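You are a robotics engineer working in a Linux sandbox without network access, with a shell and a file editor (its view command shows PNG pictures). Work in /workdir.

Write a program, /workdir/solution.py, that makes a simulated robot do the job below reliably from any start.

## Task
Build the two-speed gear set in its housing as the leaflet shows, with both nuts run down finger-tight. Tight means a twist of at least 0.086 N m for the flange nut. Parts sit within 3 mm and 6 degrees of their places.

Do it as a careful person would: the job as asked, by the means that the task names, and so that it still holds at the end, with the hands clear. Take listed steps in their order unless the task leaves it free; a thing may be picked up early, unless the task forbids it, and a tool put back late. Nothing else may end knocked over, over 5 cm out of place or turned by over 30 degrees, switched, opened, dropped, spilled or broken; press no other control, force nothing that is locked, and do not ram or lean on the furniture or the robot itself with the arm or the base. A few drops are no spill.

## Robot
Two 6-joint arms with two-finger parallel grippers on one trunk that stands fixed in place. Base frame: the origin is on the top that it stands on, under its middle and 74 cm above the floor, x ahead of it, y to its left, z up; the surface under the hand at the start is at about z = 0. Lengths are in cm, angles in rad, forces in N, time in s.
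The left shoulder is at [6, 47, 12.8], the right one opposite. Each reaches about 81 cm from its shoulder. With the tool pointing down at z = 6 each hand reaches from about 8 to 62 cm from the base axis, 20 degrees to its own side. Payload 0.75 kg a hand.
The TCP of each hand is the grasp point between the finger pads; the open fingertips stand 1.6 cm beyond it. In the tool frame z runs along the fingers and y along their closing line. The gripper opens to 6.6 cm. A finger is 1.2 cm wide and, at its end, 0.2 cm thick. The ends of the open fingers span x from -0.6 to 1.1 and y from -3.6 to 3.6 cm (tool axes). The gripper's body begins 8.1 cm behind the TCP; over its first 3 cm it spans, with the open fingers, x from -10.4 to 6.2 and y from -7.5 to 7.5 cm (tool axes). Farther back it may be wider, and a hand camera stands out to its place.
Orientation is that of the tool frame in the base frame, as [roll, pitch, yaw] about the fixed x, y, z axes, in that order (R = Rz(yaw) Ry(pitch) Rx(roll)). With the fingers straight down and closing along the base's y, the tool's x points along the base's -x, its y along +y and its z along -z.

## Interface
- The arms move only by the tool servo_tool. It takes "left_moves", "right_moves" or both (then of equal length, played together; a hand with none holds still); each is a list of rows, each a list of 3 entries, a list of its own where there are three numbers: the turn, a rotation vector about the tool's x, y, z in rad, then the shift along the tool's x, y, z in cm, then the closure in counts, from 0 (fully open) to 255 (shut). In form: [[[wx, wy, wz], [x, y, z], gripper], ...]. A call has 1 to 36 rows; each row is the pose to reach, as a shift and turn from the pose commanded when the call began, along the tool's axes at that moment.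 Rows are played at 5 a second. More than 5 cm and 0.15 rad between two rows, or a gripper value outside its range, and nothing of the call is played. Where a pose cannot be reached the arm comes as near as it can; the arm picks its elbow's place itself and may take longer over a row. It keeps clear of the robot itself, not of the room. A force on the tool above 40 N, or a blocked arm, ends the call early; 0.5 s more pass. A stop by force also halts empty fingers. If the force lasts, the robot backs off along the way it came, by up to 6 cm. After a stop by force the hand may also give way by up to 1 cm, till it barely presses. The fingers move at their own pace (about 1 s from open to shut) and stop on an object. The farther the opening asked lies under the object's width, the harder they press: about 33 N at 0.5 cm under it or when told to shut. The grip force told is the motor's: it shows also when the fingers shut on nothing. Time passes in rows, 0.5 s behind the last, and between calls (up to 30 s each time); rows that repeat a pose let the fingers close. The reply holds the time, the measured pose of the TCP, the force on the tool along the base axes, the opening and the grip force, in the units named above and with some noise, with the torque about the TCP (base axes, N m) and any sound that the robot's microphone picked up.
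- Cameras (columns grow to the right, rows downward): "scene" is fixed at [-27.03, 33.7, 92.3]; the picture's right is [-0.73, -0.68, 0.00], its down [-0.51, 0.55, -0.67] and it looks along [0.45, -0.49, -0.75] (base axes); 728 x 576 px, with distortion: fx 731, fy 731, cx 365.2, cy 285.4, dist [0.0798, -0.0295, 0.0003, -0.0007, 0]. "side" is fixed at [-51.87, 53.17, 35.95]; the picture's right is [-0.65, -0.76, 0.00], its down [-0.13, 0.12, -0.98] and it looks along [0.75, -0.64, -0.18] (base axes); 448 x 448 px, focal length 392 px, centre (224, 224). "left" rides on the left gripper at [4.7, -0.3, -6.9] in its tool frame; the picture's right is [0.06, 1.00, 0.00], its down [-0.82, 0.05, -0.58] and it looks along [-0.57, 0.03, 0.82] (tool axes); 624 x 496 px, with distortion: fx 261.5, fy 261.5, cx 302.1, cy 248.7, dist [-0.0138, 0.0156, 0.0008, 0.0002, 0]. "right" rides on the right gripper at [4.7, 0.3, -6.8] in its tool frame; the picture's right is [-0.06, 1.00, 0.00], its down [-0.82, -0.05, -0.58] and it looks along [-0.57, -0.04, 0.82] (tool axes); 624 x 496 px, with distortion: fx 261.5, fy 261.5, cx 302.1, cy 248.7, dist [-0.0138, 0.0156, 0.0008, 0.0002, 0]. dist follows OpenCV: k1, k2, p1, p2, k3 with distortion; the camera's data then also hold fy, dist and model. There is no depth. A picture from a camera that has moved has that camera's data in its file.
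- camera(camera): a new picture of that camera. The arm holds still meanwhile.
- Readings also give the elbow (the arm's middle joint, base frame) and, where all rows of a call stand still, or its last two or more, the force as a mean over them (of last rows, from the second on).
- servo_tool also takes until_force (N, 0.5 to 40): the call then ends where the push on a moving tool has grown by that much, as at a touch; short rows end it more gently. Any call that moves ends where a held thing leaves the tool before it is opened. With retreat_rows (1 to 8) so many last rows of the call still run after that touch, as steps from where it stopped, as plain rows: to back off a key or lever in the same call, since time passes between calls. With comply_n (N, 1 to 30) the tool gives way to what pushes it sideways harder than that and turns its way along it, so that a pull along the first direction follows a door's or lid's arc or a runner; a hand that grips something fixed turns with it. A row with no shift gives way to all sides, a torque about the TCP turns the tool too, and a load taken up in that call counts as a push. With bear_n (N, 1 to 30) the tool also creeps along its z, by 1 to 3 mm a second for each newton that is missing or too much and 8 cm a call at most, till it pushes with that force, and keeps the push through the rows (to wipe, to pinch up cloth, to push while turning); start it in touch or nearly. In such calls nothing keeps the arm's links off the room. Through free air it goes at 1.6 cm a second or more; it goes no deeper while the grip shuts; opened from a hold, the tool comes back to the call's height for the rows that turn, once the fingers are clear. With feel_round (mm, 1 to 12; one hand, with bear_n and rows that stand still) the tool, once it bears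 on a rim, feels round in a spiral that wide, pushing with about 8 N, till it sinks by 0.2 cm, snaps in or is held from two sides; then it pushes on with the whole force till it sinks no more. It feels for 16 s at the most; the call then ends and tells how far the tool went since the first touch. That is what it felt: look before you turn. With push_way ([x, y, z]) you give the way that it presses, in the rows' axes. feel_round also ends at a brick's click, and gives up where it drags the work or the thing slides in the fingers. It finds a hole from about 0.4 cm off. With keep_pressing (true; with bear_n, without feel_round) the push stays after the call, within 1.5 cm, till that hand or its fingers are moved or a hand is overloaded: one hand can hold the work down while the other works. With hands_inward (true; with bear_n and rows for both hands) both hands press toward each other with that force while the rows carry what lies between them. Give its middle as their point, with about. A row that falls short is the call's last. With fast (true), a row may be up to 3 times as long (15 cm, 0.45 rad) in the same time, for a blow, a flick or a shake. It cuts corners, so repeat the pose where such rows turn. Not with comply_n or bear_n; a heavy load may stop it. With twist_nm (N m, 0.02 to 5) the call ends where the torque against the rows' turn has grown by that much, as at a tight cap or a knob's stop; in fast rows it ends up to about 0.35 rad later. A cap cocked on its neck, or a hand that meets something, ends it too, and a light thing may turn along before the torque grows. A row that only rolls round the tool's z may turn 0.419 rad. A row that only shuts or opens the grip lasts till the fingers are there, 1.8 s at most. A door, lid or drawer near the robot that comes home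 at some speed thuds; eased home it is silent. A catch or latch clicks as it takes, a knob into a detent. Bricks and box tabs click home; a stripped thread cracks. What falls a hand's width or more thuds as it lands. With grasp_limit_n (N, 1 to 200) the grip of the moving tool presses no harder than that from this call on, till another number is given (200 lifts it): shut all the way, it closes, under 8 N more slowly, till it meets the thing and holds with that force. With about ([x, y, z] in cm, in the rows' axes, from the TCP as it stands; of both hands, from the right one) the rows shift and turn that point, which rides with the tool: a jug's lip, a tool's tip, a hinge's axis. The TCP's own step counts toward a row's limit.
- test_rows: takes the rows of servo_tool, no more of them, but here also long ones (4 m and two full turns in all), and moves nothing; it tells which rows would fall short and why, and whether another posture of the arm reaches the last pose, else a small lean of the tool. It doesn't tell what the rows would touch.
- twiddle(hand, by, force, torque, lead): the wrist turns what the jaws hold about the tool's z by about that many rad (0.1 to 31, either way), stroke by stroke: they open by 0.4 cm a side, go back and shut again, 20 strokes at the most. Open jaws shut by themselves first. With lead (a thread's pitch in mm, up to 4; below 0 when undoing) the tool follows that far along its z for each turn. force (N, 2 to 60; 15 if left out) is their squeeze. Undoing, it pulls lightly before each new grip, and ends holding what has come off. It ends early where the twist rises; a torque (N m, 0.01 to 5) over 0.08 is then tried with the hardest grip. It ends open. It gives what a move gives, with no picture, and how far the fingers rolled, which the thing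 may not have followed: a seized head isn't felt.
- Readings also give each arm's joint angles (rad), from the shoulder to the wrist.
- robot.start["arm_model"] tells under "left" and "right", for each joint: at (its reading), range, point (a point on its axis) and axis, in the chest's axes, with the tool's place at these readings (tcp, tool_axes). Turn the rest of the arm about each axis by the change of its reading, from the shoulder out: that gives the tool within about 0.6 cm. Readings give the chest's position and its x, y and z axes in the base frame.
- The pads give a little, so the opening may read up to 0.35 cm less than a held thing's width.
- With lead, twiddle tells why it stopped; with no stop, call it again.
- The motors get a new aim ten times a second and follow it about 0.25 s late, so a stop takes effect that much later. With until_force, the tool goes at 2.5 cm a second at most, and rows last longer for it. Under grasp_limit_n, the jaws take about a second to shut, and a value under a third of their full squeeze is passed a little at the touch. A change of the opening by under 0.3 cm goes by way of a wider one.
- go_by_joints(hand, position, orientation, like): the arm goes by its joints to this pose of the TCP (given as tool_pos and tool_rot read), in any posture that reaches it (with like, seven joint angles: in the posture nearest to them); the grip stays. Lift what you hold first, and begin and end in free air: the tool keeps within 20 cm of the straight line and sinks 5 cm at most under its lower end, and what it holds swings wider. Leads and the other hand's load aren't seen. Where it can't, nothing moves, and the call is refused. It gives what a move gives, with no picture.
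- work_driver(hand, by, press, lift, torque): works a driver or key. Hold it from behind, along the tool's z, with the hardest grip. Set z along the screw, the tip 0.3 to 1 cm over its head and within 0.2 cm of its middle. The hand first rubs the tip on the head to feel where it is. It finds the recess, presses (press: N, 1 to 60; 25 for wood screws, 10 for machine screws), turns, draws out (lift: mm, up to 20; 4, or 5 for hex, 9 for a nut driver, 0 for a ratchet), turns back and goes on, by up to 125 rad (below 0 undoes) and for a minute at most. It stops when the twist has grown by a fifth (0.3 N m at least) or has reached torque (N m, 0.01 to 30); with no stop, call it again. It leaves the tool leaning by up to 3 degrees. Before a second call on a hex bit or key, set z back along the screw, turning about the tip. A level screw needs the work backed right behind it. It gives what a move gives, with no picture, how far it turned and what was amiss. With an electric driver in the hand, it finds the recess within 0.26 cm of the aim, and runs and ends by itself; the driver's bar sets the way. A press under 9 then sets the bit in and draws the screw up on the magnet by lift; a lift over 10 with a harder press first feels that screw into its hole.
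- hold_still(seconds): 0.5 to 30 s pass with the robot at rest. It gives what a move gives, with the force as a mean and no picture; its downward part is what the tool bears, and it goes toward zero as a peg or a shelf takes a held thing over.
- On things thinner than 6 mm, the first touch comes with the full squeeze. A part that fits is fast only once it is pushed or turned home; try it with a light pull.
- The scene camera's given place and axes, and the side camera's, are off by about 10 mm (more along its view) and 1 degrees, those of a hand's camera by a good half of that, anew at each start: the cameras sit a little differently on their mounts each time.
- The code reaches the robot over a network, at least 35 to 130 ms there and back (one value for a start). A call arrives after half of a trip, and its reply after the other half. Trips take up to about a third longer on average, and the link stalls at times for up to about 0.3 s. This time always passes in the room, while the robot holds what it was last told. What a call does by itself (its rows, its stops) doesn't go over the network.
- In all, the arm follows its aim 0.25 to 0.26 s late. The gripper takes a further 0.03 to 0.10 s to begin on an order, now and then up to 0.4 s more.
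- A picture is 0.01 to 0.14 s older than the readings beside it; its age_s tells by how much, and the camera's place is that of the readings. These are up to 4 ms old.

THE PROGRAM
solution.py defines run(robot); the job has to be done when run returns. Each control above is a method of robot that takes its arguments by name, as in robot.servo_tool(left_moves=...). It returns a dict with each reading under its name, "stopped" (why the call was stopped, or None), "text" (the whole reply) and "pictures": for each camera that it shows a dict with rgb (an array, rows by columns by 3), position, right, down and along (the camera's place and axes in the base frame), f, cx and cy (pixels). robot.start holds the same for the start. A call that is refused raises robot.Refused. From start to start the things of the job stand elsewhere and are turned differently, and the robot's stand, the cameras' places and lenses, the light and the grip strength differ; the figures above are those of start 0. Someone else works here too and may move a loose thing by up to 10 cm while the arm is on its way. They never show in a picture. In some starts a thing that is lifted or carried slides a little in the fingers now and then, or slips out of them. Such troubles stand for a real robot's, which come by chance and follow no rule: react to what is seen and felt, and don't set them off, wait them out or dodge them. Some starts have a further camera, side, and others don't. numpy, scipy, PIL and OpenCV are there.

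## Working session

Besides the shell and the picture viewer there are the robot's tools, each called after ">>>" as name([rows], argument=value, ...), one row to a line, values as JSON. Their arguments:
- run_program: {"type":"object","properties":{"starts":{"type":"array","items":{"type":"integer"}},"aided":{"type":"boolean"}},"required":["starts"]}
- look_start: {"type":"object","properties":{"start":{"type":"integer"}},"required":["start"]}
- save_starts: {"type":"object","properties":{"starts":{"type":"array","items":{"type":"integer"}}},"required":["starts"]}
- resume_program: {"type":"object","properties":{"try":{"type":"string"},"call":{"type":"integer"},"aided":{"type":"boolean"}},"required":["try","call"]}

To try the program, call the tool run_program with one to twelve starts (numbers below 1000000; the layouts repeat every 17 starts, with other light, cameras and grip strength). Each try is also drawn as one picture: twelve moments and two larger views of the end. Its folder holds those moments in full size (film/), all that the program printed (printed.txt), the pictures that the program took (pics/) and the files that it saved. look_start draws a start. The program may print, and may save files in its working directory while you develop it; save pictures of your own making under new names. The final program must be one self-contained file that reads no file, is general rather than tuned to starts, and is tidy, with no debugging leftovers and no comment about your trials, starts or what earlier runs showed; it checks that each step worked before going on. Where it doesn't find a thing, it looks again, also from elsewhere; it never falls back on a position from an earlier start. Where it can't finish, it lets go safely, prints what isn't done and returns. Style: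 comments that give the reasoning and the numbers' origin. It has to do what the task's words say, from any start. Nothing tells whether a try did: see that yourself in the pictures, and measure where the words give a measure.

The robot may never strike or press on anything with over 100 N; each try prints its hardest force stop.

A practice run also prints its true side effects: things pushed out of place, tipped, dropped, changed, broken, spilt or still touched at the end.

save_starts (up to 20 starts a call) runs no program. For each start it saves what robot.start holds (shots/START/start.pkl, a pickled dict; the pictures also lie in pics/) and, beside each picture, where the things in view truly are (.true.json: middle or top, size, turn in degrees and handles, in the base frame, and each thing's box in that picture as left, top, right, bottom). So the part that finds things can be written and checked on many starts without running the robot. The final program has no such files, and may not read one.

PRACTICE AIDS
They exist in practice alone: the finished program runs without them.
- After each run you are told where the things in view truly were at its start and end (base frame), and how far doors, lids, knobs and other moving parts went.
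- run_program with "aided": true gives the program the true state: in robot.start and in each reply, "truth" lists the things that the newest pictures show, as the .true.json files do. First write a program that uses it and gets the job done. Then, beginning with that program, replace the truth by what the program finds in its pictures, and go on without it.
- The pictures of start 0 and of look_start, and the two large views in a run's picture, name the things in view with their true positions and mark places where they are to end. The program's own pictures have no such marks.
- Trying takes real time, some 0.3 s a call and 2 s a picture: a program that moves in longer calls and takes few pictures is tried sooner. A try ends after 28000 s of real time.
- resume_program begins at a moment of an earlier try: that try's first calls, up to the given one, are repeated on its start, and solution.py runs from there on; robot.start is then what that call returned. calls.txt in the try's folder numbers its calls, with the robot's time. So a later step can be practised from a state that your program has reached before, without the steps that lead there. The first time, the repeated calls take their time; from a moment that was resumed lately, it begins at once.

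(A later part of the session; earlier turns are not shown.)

>>> run_program(starts=[34,36,39,41], aided=true)

```text
start 34: the program ran to its end; ended at 402 s after 235 calls; force stops 0; side effects: gs plate is still touched; picture: runs/026_start34/film.png
truly, at the start (base frame, cm): ball bearing middle [33.7, 12.5, 0.5], turned 6.0 degrees; ball bearing middle [39.9, -5.4, 0.5], turned 167.0 degrees; ball bearing middle [46.2, -4.6, 0.5], turned -174.0 degrees; ball bearing middle [14.3, -2.3, 0.5], turned 70.0 degrees; input shaft middle [41.0, 17.5, 5.0], turned -25.0 degrees; output shaft middle [41.0, 12.5, 5.0], turned -12.0 degrees; small drive gear middle [46.6, 27.0, 0.7], turned -127.0 degrees; large driven gear middle [16.5, -15.4, 0.7], turned -79.0 degrees; large drive gear middle [19.9, -40.3, 0.7], turned 95.0 degrees; small driven gear middle [46.3, 7.4, 0.7], turned -62.0 degrees; spacer sleeve middle [33.0, -42.8, 1.0], turned 106.0 degrees; grooved shift collar middle [46.2, -16.5, 1.0], turned -137.0 degrees; shift fork middle [6.8, -18.4, 1.2], turned -87.0 degrees; shift rail middle [41.0, 7.5, 3.8], turned 92.0 degrees; bearing plate middle [42.7, -39.6, 0.5], turned -90.0 degrees; flange nut middle [21.3, -27.6, 0.5], turned 98.0 degrees
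truly, at the end (base frame, cm): ball bearing middle [33.7, 12.5, 0.5], turned 6.0 degrees; ball bearing middle [31.0, -12.1, 2.4], turned 61.0 degrees; ball bearing middle [46.2, -4.6, 0.5], turned -174.0 degrees; ball bearing middle [31.0, -8.0, 2.4], turned 130.0 degrees; input shaft middle [31.0, -8.0, 6.1], turned 15.0 degrees; output shaft middle [31.0, -12.0, 6.1], turned -58.0 degrees; small drive gear middle [31.0, -8.0, 4.2], turned 75.0 degrees; large driven gear middle [31.0, -12.0, 4.2], turned -50.0 degrees; large drive gear middle [19.9, -40.3, 0.7], turned 95.0 degrees; small driven gear middle [46.3, 7.4, 0.7], turned -62.0 degrees; spacer sleeve middle [34.4, -45.7, 1.1], turned -157.0 degrees; grooved shift collar middle [46.2, -16.5, 1.0], turned -137.0 degrees; shift fork middle [6.8, -18.4, 1.2], turned -87.0 degrees; shift rail middle [41.0, 7.5, 3.8], turned 92.0 degrees; bearing plate middle [43.8, -39.8, 0.5], turned -88.0 degrees; flange nut middle [21.3, -27.6, 0.5], turned 98.0 degrees
run:1777 > run:1712 > do:1697 > fetch:1667 > pick:1444 > check_hold:902 Trouble('the spacer sleeve is not in the fingers')
calls 235 sim 402.4 real 610 cpu 81

start 36: the program ran to its end; ended at 742 s after 455 calls; force stops 0; side effects: none; picture: runs/026_start36/film.png
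truly, at the start (base frame, cm): ball bearing middle [26.3, 11.6, 0.5], turned -144.0 degrees; ball bearing middle [10.0, 9.4, 0.5], turned -179.0 degrees; ball bearing middle [18.8, 17.1, 0.5], turned -72.0 degrees; ball bearing middle [8.6, 18.0, 0.5], turned 25.0 degrees; input shaft middle [36.0, 17.5, 5.0], turned -25.0 degrees; output shaft middle [36.0, 12.5, 5.0], turned -12.0 degrees; small drive gear middle [41.8, 0.1, 0.7], turned -90.0 degrees; large driven gear middle [29.6, -37.8, 0.7], turned -175.0 degrees; large drive gear middle [13.0, -16.2, 0.7], turned 32.0 degrees; small driven gear middle [25.6, 25.8, 0.7], turned 34.0 degrees; spacer sleeve middle [37.7, -13.2, 1.0], turned 169.0 degrees; grooved shift collar middle [7.5, -30.9, 1.0], turned 95.0 degrees; shift fork middle [28.2, -45.1, 1.2], turned -4.0 degrees; shift rail middle [36.0, 7.5, 3.8], turned 92.0 degrees; bearing plate middle [40.3, -31.4, 0.5], turned -88.0 degrees; flange nut middle [15.3, 3.0, 0.5], turned -70.0 degrees
truly, at the end (base frame, cm): ball bearing middle [26.0, -12.1, 2.4], turned -173.0 degrees; ball bearing middle [26.0, -8.0, 2.4], turned -179.0 degrees; ball bearing middle [26.0, -12.1, 9.5], turned -42.0 degrees; ball bearing middle [26.0, -8.0, 9.5], turned 40.0 degrees; input shaft middle [26.0, -8.0, 6.1], turned 14.0 degrees; output shaft middle [26.0, -12.1, 6.1], turned -41.0 degrees; small drive gear middle [26.0, -8.0, 4.2], turned -46.0 degrees; large driven gear middle [26.0, -12.1, 4.2], turned -170.0 degrees; large drive gear middle [26.0, -8.0, 7.6], turned 74.0 degrees; small driven gear middle [26.0, -12.0, 7.6], turned 39.0 degrees; spacer sleeve middle [26.0, -8.0, 5.9], turned -116.0 degrees; grooved shift collar middle [26.0, -12.1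, 5.9], turned 80.0 degrees; shift fork middle [24.3, -13.8, 6.7], turned -135.0 degrees; shift rail middle [22.6, -15.5, 6.8], turned 78.0 degrees; bearing plate middle [24.9, -10.0, 9.0], turned -90.0 degrees; flange nut middle [26.0, -2.2, 10.0], turned 108.0 degrees
calls 455 sim 742.3 real 1102 cpu 67

start 39: the program ran to its end; ended at 786 s after 467 calls; force stops 0; side effects: none; picture: runs/026_start39/film.png
truly, at the start (base frame, cm): ball bearing middle [17.1, 8.7, 0.5], turned -171.0 degrees; ball bearing middle [13.1, 26.2, 0.5], turned 141.0 degrees; ball bearing middle [14.1, 16.4, 0.5], turned 95.0 degrees; ball bearing middle [42.3, 7.3, 0.5], turned -108.0 degrees; input shaft middle [41.0, 27.5, 5.0], turned -25.0 degrees; output shaft middle [41.0, 22.5, 5.0], turned -12.0 degrees; small drive gear middle [35.0, 33.7, 0.7], turned 50.0 degrees; large driven gear middle [12.8, -6.6, 0.7], turned 169.0 degrees; large drive gear middle [31.2, -18.7, 0.7], turned -22.0 degrees; small driven gear middle [44.4, -2.9, 0.7], turned -111.0 degrees; spacer sleeve middle [39.0, -0.8, 1.0], turned -157.0 degrees; grooved shift collar middle [29.4, -29.0, 1.0], turned 88.0 degrees; shift fork middle [20.5, -35.1, 1.2], turned 36.0 degrees; shift rail middle [41.0, 17.5, 3.8], turned 92.0 degrees; bearing plate middle [54.6, -24.9, 0.5], turned 121.0 degrees; flange nut middle [44.8, -10.1, 0.5], turned -4.0 degrees
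truly, at the end (base frame, cm): ball bearing middle [31.0, 2.1, 9.5], turned -141.0 degrees; ball bearing middle [31.0, 2.1, 2.4], turned -75.0 degrees; ball bearing middle [31.0, -2.1, 2.4], turned 65.0 degrees; ball bearing middle [31.0, -2.1, 9.5], turned -154.0 degrees; input shaft middle [31.0, 2.0, 6.1], turned 14.0 degrees; output shaft middle [31.0, -2.1, 6.1], turned -58.0 degrees; small drive gear middle [31.0, 2.0, 4.2], turned -45.0 degrees; large driven gear middle [31.0, -2.1, 4.2], turned 130.0 degrees; large drive gear middle [31.0, 2.0, 7.6], turned 16.0 degrees; small driven gear middle [31.0, -2.1, 7.6], turned -82.0 degrees; spacer sleeve middle [31.0, 2.1, 5.9], turned -82.0 degrees; grooved shift collar middle [31.0, -2.0, 5.9], turned 134.0 degrees; shift fork middle [29.2, -3.9, 6.7], turned -134.0 degrees; shift rail middle [27.6, -5.5, 6.8], turned 103.0 degrees; bearing plate middle [29.8, 0.0, 9.0], turned -90.0 degrees; flange nut middle [31.0, -7.8, 10.0], turned 97.0 degrees
calls 467 sim 785.7 real 1158 cpu 69

start 41: the program ran to its end; ended at 741 s after 460 calls; force stops 0; side effects: none; picture: runs/026_start41/film.png
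truly, at the start (base frame, cm): ball bearing middle [26.0, 15.0, 0.5], turned -74.0 degrees; ball bearing middle [44.8, 18.5, 0.5], turned -147.0 degrees; ball bearing middle [31.3, 27.6, 0.5], turned -101.0 degrees; ball bearing middle [38.6, 31.7, 0.5], turned -153.0 degrees; input shaft middle [36.0, 22.5, 5.0], turned -25.0 degrees; output shaft middle [36.0, 17.5, 5.0], turned -12.0 degrees; small drive gear middle [10.8, 4.3, 0.7], turned -115.0 degrees; large driven gear middle [27.2, -32.3, 0.7], turned 53.0 degrees; large drive gear middle [43.0, -16.1, 0.7], turned 17.0 degrees; small driven gear middle [39.1, -6.8, 0.7], turned 132.0 degrees; spacer sleeve middle [36.4, -17.5, 1.0], turned 159.0 degrees; grooved shift collar middle [11.1, -22.5, 1.0], turned -130.0 degrees; shift fork middle [9.3, -8.7, 1.2], turned 105.0 degrees; shift rail middle [36.0, 12.5, 3.8], turned 92.0 degrees; bearing plate middle [38.8, -33.5, 0.5], turned 101.0 degrees; flange nut middle [29.6, 21.0, 0.5], turned 71.0 degrees
truly, at the end (base frame, cm): ball bearing middle [26.0, -7.1, 9.5], turned -58.0 degrees; ball bearing middle [26.0, -3.0, 9.5], turned -161.0 degrees; ball bearing middle [26.0, -7.1, 2.4], turned -127.0 degrees; ball bearing middle [26.0, -3.0, 2.4], turned -18.0 degrees; input shaft middle [26.0, -3.0, 6.1], turned 0.0 degrees; output shaft middle [26.0, -7.1, 6.1], turned -57.0 degrees; small drive gear middle [26.0, -3.0, 4.2], turned 179.0 degrees; large driven gear middle [26.0, -7.1, 4.2], turned 121.0 degrees; large drive gear middle [26.0, -3.0, 7.6], turned -61.0 degrees; small driven gear middle [26.0, -7.1, 7.6], turned -179.0 degrees; spacer sleeve middle [26.0, -3.0, 5.9], turned -110.0 degrees; grooved shift collar middle [26.0, -7.1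, 5.9], turned -129.0 degrees; shift fork middle [24.2, -8.9, 6.7], turned -134.0 degrees; shift rail middle [22.6, -10.5, 6.8], turned 95.0 degrees; bearing plate middle [24.8, -5.0, 9.0], turned -90.0 degrees; flange nut middle [26.0, 2.8, 10.0], turned 156.0 degrees
calls 460 sim 741.0 real 1099 cpu 63
```

```bash
cd /workdir; ./sm 026; W=260 ./lg 026_start34 | sed -n '/STATE 6/,$p' | grep -v "sight" | head -60
```

```text
== 026_start34

#0@43,100s ball_bearing/R c0.3 p0.00 h90 e.94 e.92 H.93 H.97 b2.14 H.95(1,0,0|48,-94,0) H.94(1,0,-0|53,-103,0) W1.97 H.94(0,0,-0|20,-44,-0) H.95(0,0,-0|24,-51,-0) S.98(0.3,-0.3,-0.4|-10,-14)
#1@61,129s ball_bearing/R c1.1 p0.00 h60 e.80 e.81 H.93 H.98 b2.07 H.97(-0,0,0|24,93,-0) H.97(-1,0,-0|26,102,-0) S.99(0.4,0.3,-0.2|3,2)
#2@77,151s input_shaft/L c1.3 p0.30 h-75 e.79 e.85 H.70 H.71 H.74 b2.02 H.74 S.76(0.4,-0.3,-0.5|7,-0)
#3@94,177s output_shaft/L c2.4 p0.45 h-75 e.69 e.70 H.75 H.75 b2.14 H.73 S.85(-0.1,0.3,1.7|0,-9)
#4@110,199s small_drive_gear/L c2.1 p0.30 h75 e.74 e.70 H.87 H.88 b10.06 W9.56 H.87 b9.00 W8.44 H.85 b3.62 H.79 S.79(0.8,0.3,1.0|0,-1)
#5@138,247s large_driven_gear/R c0.4 p0.00 h70 e- !!141 the large driven gear is not where it was seen; large_driven_gear/R c0.4 p0.00 h70 e.81 e.87 H.88 H.86 H.85 S.84(0.1,0.0,0.3|-4,-6)
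#6@165,286s spacer_sleeve/R c0.7 p0.00 h105 e.77 e.67 <173 >> servo_tool ['stopped in row 9 (right hand): the held thing left the tool; the commanded pose is now the measured one']> !!173 the right arm was stopped on its way; spacer_sleeve/R c0.8 p0.00 h105 e.54 e.59 !!182 the spacer sleeve is not in the fingers; spacer_sleeve/R c0.7 p0.00 h105 e.63 e.66 !!193 the spacer sleeve is not in the fingers; spacer_sleeve/R c0.8 p0.00 h105 e.67 e.59 !!204 the spacer sleeve is not in the fingers; spacer_sleeve/R c0.9 p0.15 h105 e.77 e.53 !!213 the spacer sleeve is not in the fingers; spacer_sleeve/R c0.8 p0.00 h105 e.60 e.61 !!224 the spacer sleeve is not in the fingers; spacer_sleeve/R c2.9 p0.15 h90 e.62 e.51 !!235 the spacer sleeve is not in the fingers; <235 EXC run:1777 > run:1712 > do:1697 > fetch:1667 > pick:1444 > check_hold:902 Trouble('the spacer sleeve is not in the fingers')>
== 026_start36

#0@39,88s ball_bearing/R c0.7 p0.00 h90 e.93 e.92 H.88 H.97 b2.10 s0.70 H.98 S.98(0.5,0.1,-0.2|-3,-6)
#1@56,114s ball_bearing/L c1.7 p0.30 h-60 e.82 e.96 H.91 H.97 H.96 S.94(-0.1,-0.3,0.0|-1,1)
#2@72,137s input_shaft/L c1.0 p0.15 h-75 e.78 e.84 H.66(0,0,-0|-3,-5,-70) H.66(0,0,0|-3,-5,-79) b3.62 H.74 b2.11 H.69 H.69(-0,1,0|8,0,-31) S.71(-0.2,0.2,1.0|-0,-2)
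#3@89,163s output_shaft/L c1.8 p0.30 h-75 e.78 e.76 H.85 H.83 b2.05 H.85 S.80(0.2,-0.4,1.0|-0,-4)
#4@105,184s small_drive_gear/R c1.1 p0.15 h104 e.74 e.75 H.75 H.75 b3.51 H.64 H.63 S.74(-0.4,-0.4,0.2|2,-8)
#5@130,221s large_driven_gear/R c0.5 p0.00 h70 e.76 e.82 H.82 H.82 H.86 S.84(-0.4,-0.8,0.1|-0,-10)
#6@152,252s spacer_sleeve/R c0.7 p0.00 h105 e.76 e.76 H.79(-1,-1,2|-4,-13,-0) H.80 b4.89 H.87 S.89(-0.8,-0.2,0.9|8,-11)
#7@173,281s shift_collar/R c0.6 p0.00 h75 e.82 e.79 H.89 H.86 b4.91 H.68(0,-0,1|31,18,-0) H.67(0,2,-1|113,10,-1) S.75(0.1,1.0,-1.7|11,3)
#8@195,312s shift_fork/R c0.6 p0.00 h135 e.78 e.88 H.90 H.89 H.90 S.84(-0.4,-0.8,-0.5|-16,-15)
#9@211,339s shift_rail/R c1.6 p0.30 h45 e.76 e.64 H.87 H.89 b3.58 H.86(-3,-5,-0|-82,46,-0) H.93(-3,-6,-1|-106,59,-0) S.91(0.1,-0.3,1.4|5,-7)
#10@232,369s large_drive_gear/R c0.4 p0.00 h94 e.78 e.77 H.68 H.69(-0,-0,0|7,4,347) H.73 H.82 S.79(-0.7,-0.1,-0.2|-4,-5)
#11@250,393s small_driven_gear/L c2.2 p0.30 h-81 e.78 e.80 H.80 H.79 H.86 S.92(-0.0,0.4,0.6|-5,-6)
#12@269,421s bearing_plate/R c0.6 p0.00 h90 e.91 e.65 H.63 H.62 H.65 H.65 H.66 H.63 S.72(1.1,-0.0,0.3|-4,2)
#13@287,452s ball_bearing/L c1.2 p0.15 h-75 e.80 e.97 H.94 H.95 b9.05 H.91 S.90(-0.0,-0.1,0.5|1,-1)
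#14@304,475s ball_bearing/L c2.0 p0.30 h-75 e.90 e.97 H.97 H.98 b9.12 H.89 S.95(-0.1,-0.2,-0.0|-1,2)
#15@320,498s flange_nut/R c0.8 p0.00 h60 e.94 e.94 H.98 H.00 b10.44 t5.2/0.00 z10.35 t5.2/0.00 z10.24 t5.2/0.01 z10.10 t5.2/-0.03 z9.97 t5.2/0.00 z9.83 t5.2/0.00 z9.71 t5.2/-0.02 z9.59 <383 >> servo_tool ['stopped in row 12 (right hand): the torque grew by the amount asked; the commanded pose is now the measured one']> t1.5/0.22 S.93(-0.3,-0.3,0.8|-10,-6)
#16@387,622s flange_nut/R c1.1 p0.00 h60 e.94 e.90 H.98 H.00 b10.46 t5.2/0.00 z10.29 t5.2/-0.02 z10.25 t5.2/0.01 z10.11 t5.2/0.00 z9.97 t5.2/-0.01 z9.85 t5.2/-0.04 z9.72 t5.2/0.00 z9.59 <449 >> servo_tool ['stopped in row 12 (right hand): the torque grew by the amount asked; the commanded pose is now the measured one']> t1.6/0.29 S.97(-0.1,-0.2,0.3|-11,-14)
#17@453,738s
== 026_start39

#0@41,94s ball_bearing/L c0.5 p0.00 h75 e.77 e.90 H.92 H.96 b2.13 H.95 S.93(-0.4,0.1,-0.0|8,-1)
#1@56,116s ball_bearing/L c0.4 p0.00 h-105 e.75 e.89 H.92 H.94 b2.20 H.97 S.94(0.3,0.0,-0.3|-0,-7)
#2@71,136s input_shaft/L c0.3 p0.00 h-75 e.79 e.80 H.74 H.72 H.72 b2.82 W2.35 H.68 H.68 S.78(-0.2,1.0,0.4|4,-2)
#3@89,167s output_shaft/L c0.7 p0.00 h-90 e.78 e.76 H.83 H.82 b2.04 H.81 S.77(0.1,-0.7,-0.4|1,-3)
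#4@106,190s small_drive_gear/L c0.5 p0.00 h-105 e.77 e.75 H.61 H.61 H.67 H.67 b3.53 H.54 H.54 S.66(0.3,-0.5,0.3|-1,-7)
#5@129,225s large_driven_gear/R c0.4 p0.00 h70 e.80 e.85 H.85 H.89 H.82 S.81(0.7,-0.6,0.2|7,-7)
#6@152,260s spacer_sleeve/R c1.3 p0.00 h105 e.85 e.76 H.85 H.83 b7.52 W6.81 H.88 H.89 S.89(-0.1,-0.4,1.0|8,-11)
#7@176,296s shift_collar/R c0.4 p0.00 h75 e.77 e.83 H.92 H.80 b4.91 H.73 S.72(-0.0,-0.6,0.3|-8,8)
#8@197,325s shift_fork/R c0.6 p0.00 h135 e.86 e.95 H.88 H.90 H.90 S.83(-1.0,-0.7,-0.9|-9,-13)
#9@213,352s shift_rail/L c0.7 p0.15 h-45 e.78 e.79 H.71 H.67(1,-1,-2|-34,-32,-0) H.72 b6.43 W5.91 H.68 H.79(1,-1,3|-45,-28,0) b5.32 W4.78 H.83(1,-2,-0|-26,-14,0) b4.51 W3.89 H.77(1,-2,0|-32,-19,0) H.64(1,-2,0|-39,-21,0) b3.77 H.60(1,-2,0|-25,-11,0) H.71(1,-2,0|-31,-15,0) S.76(-0.1,-0.5,2.3|-2,-7)
#10@242,405s large_drive_gear/R c0.6 p0.00 h95 e.85 e.81 H.69 H.69 H.69 H.70 H.78 S.76(-0.2,-0.1,-0.4|-4,-1)
#11@262,434s small_driven_gear/R c1.3 p0.15 h68 e.84 e.83 H.77 H.78 b6.92 H.86 S.83(-0.2,-0.8,1.0|4,-21)
#12@281,460s bearing_plate/R c0.5 p0.00 h90 e.92 e.70 H.68 H.67 H.71 H.71 b8.58 H.71 H.71 S.69(1.0,-0.0,1.3|-9,-11)
#13@298,491s ball_bearing/L c0.4 p0.00 h-60 e.77 e.91 H.95 H.95 b9.33 H.96 S.85(-0.1,0.1,-0.1|3,-12)
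#14@315,515s ball_bearing/L c0.9 p0.15 h-75 e.85 e.92 H.92 H.95 b9.42 W9.07 H.95 S.89(0.3,-0.1,-0.4|4,-2)
#15@333,543s flange_nut/L c0.7 p0.00 h-60 e.94 e.99 H.57 H.64(0,2,1|18,2,9) H.76 b10.52 t5.2/0.00 z10.31 t5.2/-0.03 z10.22 t5.2/0.00 z10.13 t5.2/-0.01 z9.97 t5.2/0.01 z9.82 t5.2/0.01 z9.74 t5.2/-0.06 z9.58 <394 >> servo_tool ['stopped in row 11 (left hand): the torque grew by the amount asked; the commanded pose is now the measured one']> t1.4/0.26 S.94(0.0,-0.1,0.4|-4,-8)
#16@398,656s flange_nut/R c0.8 p0.00 h60 e.94 e.96 H.95 H.00 b10.46 t5.2/0.00 s0.74 z10.39 t5.2/-0.01 z10.23 t5.2/0.03 z10.16 t5.2/0.00 z9.97 t5.2/0.02 z9.81 t5.2/-0.04 z9.68 t5.2/-0.01 z9.57 <461 >> servo_tool ['stopped in row 11 (right hand): the torque grew by the amount asked; the commanded pose is now the measured one']> t1.4/0.26 S.93(0.3,-0.1,0.7|11,-11)
#17@465,781s
== 026_start41

#0@41,87s ball_bearing/L c0.6 p0.00 h75 e.89 e.91 H.92 H.94 H.94(0,-0,-0|-30,-17,0) H.94(0,-0,-0|-35,-19,0) S.96(-0.1,-0.0,0.4|-2,8)
#1@56,108s ball_bearing/L c0.8 p0.15 h-90 e.88 e.95 H.95 H.97 b2.32 W1.88 H.96 S.99(0.1,0.5,0.0|1,-1)
#2@72,137s input_shaft/L c0.3 p0.00 h-90 e.87 e.84 H.88 H.85 b2.09 H.86 S.84(0.5,0.5,1.3|-2,-1)
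#3@88,158s output_shaft/L c0.8 p0.15 h-75 e.82 e.84 H.87 H.79 b2.08 H.80 S.79(0.5,0.2,1.3|-1,-5)
#4@104,179s small_drive_gear/R c0.9 p0.00 h90 e.74 e.93 H.73 H.72 H.72 S.76(0.4,-0.3,0.1|7,7)
#5@128,215s large_driven_gear/R c0.4 p0.00 h81 e.75 e.86 H.85 H.85 b3.49 H.96 S.86(-0.9,-0.4,0.1|-7,-4)
#6@151,248s spacer_sleeve/R c0.7 p0.00 h90 e.81 e.83 H.79 H.73 H.91 S.94(-1.0,0.2,1.2|6,-15)
#7@172,278s shift_collar/R c0.4 p0.00 h75 e.78 e.88 H.89 H.83 H.69 H.69 S.74(-0.0,-0.5,0.2|3,7)
#8@194,308s shift_fork/R c1.2 p0.15 h121 e.84 e.62 H.86 H.90(-1,-5,-2|-157,37,383) H.92 H.88 S.77(1.1,-0.2,0.4|-22,-24)
#9@210,334s shift_rail/L c1.3 p0.30 h-45 e.77 e.79 H.83 H.85(-4,4,-0|63,64,-0) H.85 b7.92 W7.91 H.83(4,-4,1|-59,-62,0) H.83(3,-3,2|-66,-68,0) b3.44 H.00(-4,4,-0|64,63,-0) H.91(-4,4,-1|75,73,-0) S.81(-0.1,0.6,2.3|-23,-18)
#10@235,375s large_drive_gear/R c0.5 p0.00 h80 e.78 e.86 H.74 H.71 H.73(0,-0,0|13,14,347) H.84 S.82(0.4,-0.3,-0.3|4,1)
#11@256,405s small_driven_gear/R c0.5 p0.00 h92 e.84 e.85 H.78(2,1,-0|2,-23,-3) H.75 H.85 S.76(-0.7,-0.4,1.0|-1,-11)
#12@275,430s bearing_plate/R c0.4 p0.00 h90 e.91 e.77 H.72 H.71 H.69 b8.58 H.66 H.65 S.67(1.0,-0.1,1.4|4,-15)
#13@294,460s ball_bearing/L c0.5 p0.00 h-60 e.82 e.93 H.95 H.96 H.94 S.90(0.0,-0.1,0.3|5,-6)
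#14@311,482s ball_bearing/L c1.0 p0.15 h-75 e.92 e.95 H.93 H.96 b9.01 H.95 S.91(-0.3,-0.3,0.0|-3,0)
#15@327,503s flange_nut/L c0.8 p0.00 h-60 e.96 e.93 H.84 H.84 b10.48 t5.2/0.00 z10.31 t5.2/0.02 z10.16 t5.2/-0.01 z10.07 t5.2/0.01 z9.92 t5.2/0.02 z9.79 t5.2/0.01 z9.70 t5.2/0.00 z9.55 <388 >> servo_tool ['stopped in row 12 (left hand): the torque grew by the amount asked; the commanded pose is now the measured one']> t1.5/0.29 S.00(0.3,0.1,-0.1|8,-2)
#16@392,617s flange_nut/R c0.9 p0.00 h60 e.97 e.93 H.00 H.00 b10.43 t5.2/0.00 z10.26 t5.2/0.01 z10.19 t5.2/0.01 z10.10 t5.2/0.01 z9.98 t5.2/0.00 z9.85 t5.2/0.02 z9.72 t5.2/0.00 z9.54 <454 >> servo_tool ['stopped in row 11 (right hand): the torque grew by the amount asked; the commanded pose is now the measured one']> t1.5/0.24 S.98(0.1,-0.4,0.7|-3,-3)
#17@458,737s
[165 286s] STATE 6
[165 286s] STEP spacer sleeve right 0.67 pitch 0.0 place 104.954
[165 286s] fly right [34.7 -42.3 7.0] room 1.527 z 13.7 2
[167 291s] examine [(0.77, 120, ([ 0.17, -0.04, -0.07, -0. , 0.01, -0. ]))]
[169 294s] examine [(0.67, 121, ([-0.03, 0.01, 0.11, 0. , -0.01, -0. ]))]
[169 294s] grasp off [1.4 -0.5 -1.9 1.4 -6.1 2.3]
[170 295s] grasp off [1.6 -0.3 -0.3 0.6 4.4 0.2]
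[171 296s] gripped 2.1 [-1.8 -0.5 0.2 -1.1 5.2 2.8]
[172 298s] fly right [31.6 -7.5 14.3] room 1.518 z 14.579 2
[173 300s] >> servo_tool ['stopped in row 9 (right hand): the held thing left the tool; the commanded pose is now the measured one']
[173 300s] TROUBLE the right arm was stopped on its way ['spacer sleeve [34.4, -45.7] z[-0.1, 2.3] tilt90 yaw-157.0']
[174 302s] fly right [34.5 -42.5 15.5] room 5.0 z 14.771 2
[176 303s] strays [(0.57, 123, ([ 42.51, -38.49, 1.21]), 0.11), (0.53, 123, ([ 44.84, -40.87, 1.92]), 1.45), (0.52, 67, ([ 43.57, -41.2 , 2.21]), 2.3)]
[176 303s] STEP spacer sleeve right 0.796 pitch 0.0 place 104.954
[176 303s] fly right [43.5 -37.6 8.3] room 3.421 z 16.059 2
[178 310s] examine [(0.54, 121, ([ 0.48, 0.19, 0.85, -0.04, 0.03, 0. ]))]
[180 312s] examine [(0.59, 120, ([-0.14, 0.11, 0.17, 0.16, -0.08, 0. ]))]
[180 312s] grasp off [6.2 -1.1 -3.0 -99.4 -151.6 3.9]
[181 314s] grasp off [-0.3 0.8 0.6 -0.6 -0.8 7.7]
[182 315s] gripped 0.0 [0.2 0.8 -0.7 -0.8 -1.2 -7.6]
[182 315s] TROUBLE the spacer sleeve is not in the fingers ['spacer sleeve [34.4, -45.7] z[-0.1, 2.3] tilt90 yaw-157.0']
[183 316s] fly right [43.7 -37.9 15.5] room 3.391 z 5.694 2
[185 318s] strays [(0.66, 105, ([ 44.1 , -37.8 , 0.22]), 0.06), (0.65, 94, ([ 43.83, -41.35, -0.1 ]), 0.05), (0.65, 110, ([ 44.11, -41.57, 0.45]), 0.14)]
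[185 318s] STEP spacer sleeve right 0.737 pitch 0.0 place 104.954
[185 318s] fly right [45.0 -37.1 7.4] room 3.438 z 15.372 2
[187 325s] examine [(0.63, 98, ([-0.23, -0.42, -0.17, -0.15, 0.07, -0. ]))]
[189 328s] examine [(0.66, 93, ([-0.1 , 0.08, -0.37, -0.02, 0.01, 0. ]))]
[189 328s] grasp off [0.7 2.5 9.0 11.0 20.9 3.7]
[190 329s] grasp off [0.5 2.0 9.2 -7.0 19.2 6.2]
[191 330s] grasp off [1.7 2.4 9.1 -3.8 15.2 -0.1]
[193 332s] gripped 0.0 [-2.2 -1.8 -7.1 -8.3 14.0 0.5]
[193 332s] TROUBLE the spacer sleeve is not in the fingers ['spacer sleeve [34.4, -45.7] z[-0.1, 2.3] tilt90 yaw-157.0']
[194 333s] fly right [44.6 -38.0 15.5] room 2.956 z 5.663 2
[196 335s] strays [(0.64, 106, ([ 43.23, -40.39, 0.41]), 0.07), (0.64, 105, ([ 43.27, -37.14, 0.02]), 0.25), (0.64, 96, ([ 43.3 , -40.64, -0.16]), 0.02)]
[196 335s] STEP spacer sleeve right 0.77 pitch 0.0 place 104.954
[196 335s] fly right [44.0 -39.2 7.5] room 3.435 z 14.758 2
[198 342s] examine [(0.67, 100, ([ 0.39, -0.69, -0.68, -0.03, 0.01, 0. ]))]
[200 344s] examine [(0.59, 98, ([-0.13, -0.19, -0.44, -0.12, -0.01, -0. ]))]
[200 344s] grasp off [-0.3 3.3 9.7 62.2 104.9 -6.3]
[201 346s] grasp off [-0.2 3.1 11.0 -17.8 16.7 4.7]
[202 347s] grasp off [-0.3 3.2 11.1 -21.3 13.2 0.2]
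[204 349s] gripped 0.0 [-2.6 -1.1 -10.2 -1.3 24.9 -4.0]
[204 349s] TROUBLE the spacer sleeve is not in the fingers ['spacer sleeve [34.4, -45.7] z[-0.1, 2.3] tilt90 yaw-157.0']
[205 350s] fly right [44.3 -41.2 15.5] room 2.906 z 5.665 2
[207 353s] strays [(0.68, 109, ([ 42.98, -36.22, 0.06]), 0.16), (0.67, 106, ([ 43.28, -36.17, -0.04]), 0.21), (0.67, 109, ([ 43.09, -40.23, 0.47]), 0.18)]
[207 353s] STEP spacer sleeve right 0.939 pitch 0.15 place 104.954
[207 353s] fly right [43.0 -35.2 7.3] room 3.238 z 14.196 2
[209 361s] examine [(0.77, 104, ([0.05, 0. , 0.7 , 0.1 , 0.08, 0. ]))]
[211 363s] examine [(0.53, 100, ([ 0.02, 0.09, -0.07, 0.26, -0.06, -0. ]))]
[211 363s] grasp off [5.4 -0.2 -1.8 67.8 -255.7 8.5]
[212 365s] grasp off [0.4 -0.1 -0.9 1.6 -2.1 -0.1]
[213 366s] gripped 0.0 [-1.5 1.4 1.5 3.7 5.3 -0.6]
[213 366s] TROUBLE the spacer sleeve is not in the fingers ['spacer sleeve [34.4, -45.7] z[-0.1, 2.3] tilt90 yaw-157.0']
[214 367s] fly right [43.9 -36.0 15.5] room 2.85 z 5.588 2
[216 370s] strays [(0.66, 101, ([ 43.22, -37.2 , -0.09]), 0.09), (0.65, 98, ([ 43.72, -37.44, 0.43]), 0.27), (0.62, 99, ([ 43.65, -41.3 , 0.46]), 0.22)]
[216 370s] STEP spacer sleeve right 0.787 pitch 0.0 place 104.954
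[216 370s] fly right [43.9 -36.0 6.9] room 3.429 z 14.707 2
[218 377s] examine [(0.6, 99, ([ 0.06, -0.63, -0.24, -0.05, 0.02, -0. ]))]
[220 380s] examine [(0.61, 96, ([ 0.25, -0.4 , 0.07, -0.09, -0.12, 0. ]))]
[220 380s] grasp off [2.2 -0.7 5.8 154.3 8.4 2.3]
```

```bash
cd /workdir && ls && wc -l src/*.py && cat src/a_geom.py src/b_shape.py
```

```text
build.py
dev
lg
mont.py
pics
runs
shots
sm
solution.py
src
src_025
start0
t.py
t2.py
v
x.py
   91 src/a_geom.py
  132 src/b_shape.py
  241 src/c_parts.py
  206 src/d_view.py
  275 src/e_arm.py
  325 src/f_bench.py
  445 src/g_job.py
 1715 total
import itertools
from collections import namedtuple

import cv2
import numpy as np
from scipy.optimize import least_squares
from scipy.spatial.transform import Rotation

# ---------------------------------------------------------------------------
# Poses: 4 x 4 matrices (or stacks of them), in cm and rad
# ---------------------------------------------------------------------------

norm, inv, PI = np.linalg.norm, np.linalg.inv, np.pi
X, Y, Z = range(3)
UP = np.array([0.0, 0.0, 1.0])


class Trouble(Exception):
    """A step did not work out; the message says what was seen."""


def shift(x=0.0, y=0.0, z=0.0):
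    m = np.eye(4)
    m[:3, 3] = x, y, z
    return m


def about(axis, angle):
    i, j = (axis + 1) % 3, (axis + 2) % 3
    m = np.zeros(np.shape(angle) + (4, 4)) + np.eye(4)
    m[..., i, i] = m[..., j, j] = np.cos(angle)
    m[..., j, i], m[..., i, j] = np.sin(angle), -np.sin(angle)
    return m


def turn(vector):
    m = np.eye(4)
    m[:3, :3] = cv2.Rodrigues(np.array(vector, float))[0]
    return m


def step(six):
    """The move [shift, rotation vector] as a pose."""
    return shift(*six[:3]) @ turn(six[3:])


def between(a, b):
    """The move, in a's axes, that takes pose a to pose b."""
    m = inv(a) @ b
    turns = Rotation.from_matrix(m[..., :3, :3].reshape(-1, 3, 3)).as_rotvec()
    return np.concatenate([m[..., :3, 3], turns.reshape(m.shape[:-2] + (3,))], -1)


def restate(pose):
    """The matrix that rewrites a small move of the outer frame in the axes of pose."""
    back = pose[:3, :3].T
    return np.block([[back, back @ np.cross(np.eye(3), pose[:3, 3]).T], [np.zeros((3, 3)), back]])


def carry(pose, points):
    turned = np.asarray(points, float) @ np.swapaxes(pose[..., :3, :3], -1, -2)
    return turned + (pose[:3, 3] if pose.ndim == 2 else pose[..., None, :3, 3])


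def yaw_of(pose):
    return np.arctan2(pose[1, 0] - pose[0, 1], pose[0, 0] + pose[1, 1])


def tilt_of(pose):
    return np.arccos(np.clip(pose[2, 2], -1, 1))


def apart(a, b):
    """Distance between two poses as seen from above."""
    return norm(a[:2, 3] - b[:2, 3])


def wrap(angle, period=2 * PI):
    return (angle + period / 2) % period - period / 2


def unit(v):
    return v / np.maximum(norm(v, axis=-1, keepdims=True), 1e-9)


def doubt(side, height, tilt, yaw, pivot=0.0):
    """Covariance of a pose from standard deviations; it tilts about the height pivot."""
    to_foot = restate(shift(z=-pivot))
    return to_foot @ np.diag(np.square([side, side, height, tilt, tilt, yaw])) @ to_foot.T


# ---------------------------------------------------------------------------
# Shapes: every part is a stack of flat outlines drawn out along its z
# ---------------------------------------------------------------------------

def circle(radius, x=0.0, y=0.0, corners=48):
    a = (np.arange(corners) + 0.5) * 2 * PI / corners
    return np.c_[x + radius * np.cos(a), y + radius * np.sin(a)]


def hexagon(flats, x=0.0, y=0.0):
    """A flat faces along x."""
    return circle(flats / np.sqrt(3), x, y, 6)


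def box(x0, x1, y0, y1, radius=0.01):
    a = np.linspace(0, PI / 2, 7)
    middles = [(x1 - radius, y1 - radius), (x0 + radius, y1 - radius),
               (x0 + radius, y0 + radius), (x1 - radius, y0 + radius)]
    return np.vstack([m + radius * np.c_[np.cos(a + k * PI / 2), np.sin(a + k * PI / 2)]
                      for k, m in enumerate(middles)])


def along(outline, count):
    """Evenly spread points of a closed outline, and its directions there."""
    sides = np.roll(outline, -1, 0) - outline
    ends = np.r_[0, np.cumsum(norm(sides, axis=1))]
    at = (np.arange(count) + 0.5) * ends[-1] / count
    i = np.searchsorted(ends, at) - 1
    return outline[i] + unit(sides[i]) * (at - ends[i])[:, None], unit(sides[i])


class Slab:
    """An outline with holes, between two heights."""
    CELL = 0.025

    def __init__(self, outline, z0, z1, holes=()):
        self.corners = np.vstack([np.insert(outline, 2, z, 1) for z in (z0, z1)])
        self.low, self.high = np.r_[outline.min(0), z0], np.r_[outline.max(0), z1]
        size = (self.high - self.low)[:2]
        self.filled = np.zeros((size[::-1] / self.CELL).astype(int) + 2, np.uint8)
        for line, value in [(outline, 1)] + [(hole, 0) for hole in holes]:
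            cells = np.rint((line - self.low[:2]) / self.CELL).astype(np.int32)
            cv2.fillPoly(self.filled, [cells], value)
        # As an obstacle it is a box, its corners rounded to give the area of its hull.
        hull = cv2.contourArea(cv2.convexHull(outline.astype(np.float32)))
        self.corner = min(np.sqrt(max(size.prod() - hull, 0) / (4 - PI)), size.min() / 2)

    def blocks(self, points, eye):
        ray = eye - points
        ray[ray == 0] = 1e-9
        a, b = (self.low - points) / ray, (self.high - points) / ray
        # The first millimetre of a ray is left out, or edges would hide themselves.
        enter = np.maximum(np.minimum(a, b).max(1), 0.1 / norm(ray, axis=1))
        leave = np.minimum(np.maximum(a, b).min(1), 1)
        hit = enter < leave
        if hit.any():
            t = np.linspace(enter[hit], leave[hit], 12)[..., None]
            cells = np.rint((points[hit] + t * ray[hit] - self.low) / self.CELL).astype(int)
            hit[hit] = self.filled[cells[..., 1], cells[..., 0]].any(0)
        return hit

    def distance(self, points):
        """Everything under the slab counts as solid too."""
        out = np.maximum(self.low - points, points - self.high)[..., :2] + self.corner
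        side = norm(np.maximum(out, 0), axis=-1) + np.minimum(out.max(-1), 0) - self.corner
        return np.maximum(side, points[..., 2] - self.high[2])


NEAR, FAR, ROUND = 1, -1, 0


class Shape:
    """Slabs, and those edges of them that show in a picture. The origin is at the foot.

    face: the height at which most edges lie; fold: how often it repeats in a turn (0: round).
    """

    def __init__(self, face=0.0, fold=1):
        self.face, self.fold = face, fold
        self.slabs, self.walls = [], []
        self.points, self.ways, self.sides = np.zeros((0, 3)), np.zeros((0, 3)), np.zeros(0)
        self.corners = np.zeros((0, 3))
        self.radius = self.height = 0.0

    def slab(self, outline, z0, z1, *holes):
        self.slabs.append(Slab(outline, z0, z1, holes))
        self.corners = np.vstack([self.corners, self.slabs[-1].corners])
        self.radius = max(self.radius, norm(outline, axis=1).max())
        self.height = max(self.height, z1)

    def edge(self, points, ways, side=ROUND):
        self.points = np.vstack([self.points, points])
        self.ways = np.vstack([self.ways, np.broadcast_to(ways, points.shape)])
        self.sides = np.r_[self.sides, np.full(len(points), side)]

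    def line(self, a, b, count):
        self.edge(np.linspace(a, b, count + 4)[2:-2], unit(np.subtract(b, a)))

    def rim(self, outline, z, count, side=ROUND, keep=None):
        """A level edge with the material on its left; side tells which half shows well."""
        points, ways = along(outline, count)
        kept = keep(*points.T) if keep else slice(None)
        self.edge(np.insert(points[kept], 2, z, 1), np.insert(ways[kept], 2, 0, 1), side)

    def wall(self, outline, z0, z1, count):
        """A convex upright wall: its two outermost lines depend on the viewer."""
        self.walls.append((outline, np.linspace(z0, z1, count + 2)[1:-1]))

    def edges(self, eye):
        """Points and directions of the edges that show from eye."""
        outs = np.cross(self.ways, UP)
        facing = ((eye - self.points) * outs).sum(1) * self.sides >= 0
        points, ways, outs = [self.points[facing]], [self.ways[facing]], [outs[facing]]
        for outline, heights in self.walls:
            rays = (outline - eye[:2]) @ [1, 1j]
            bearing = np.angle(rays * rays.mean().conjugate())
            for i in (bearing.argmin(), bearing.argmax()) if np.ptp(bearing) < 2 else ():
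                repeat = np.ones((len(heights), 1))
                points.append(np.c_[repeat * outline[i], heights])
                ways.append(repeat * UP)
                outs.append(repeat * np.r_[unit(outline[i] - outline.mean(0)), 0])
        points, ways = np.vstack(points), np.vstack(ways)
        shown = ~self.hides(points + 0.05 * np.vstack(outs), eye)
        return points[shown], ways[shown]

    def hides(self, points, eye):
        hidden = np.zeros(len(points), bool)
        for slab in self.slabs:
            hidden |= slab.blocks(points, eye)
        return hidden
```

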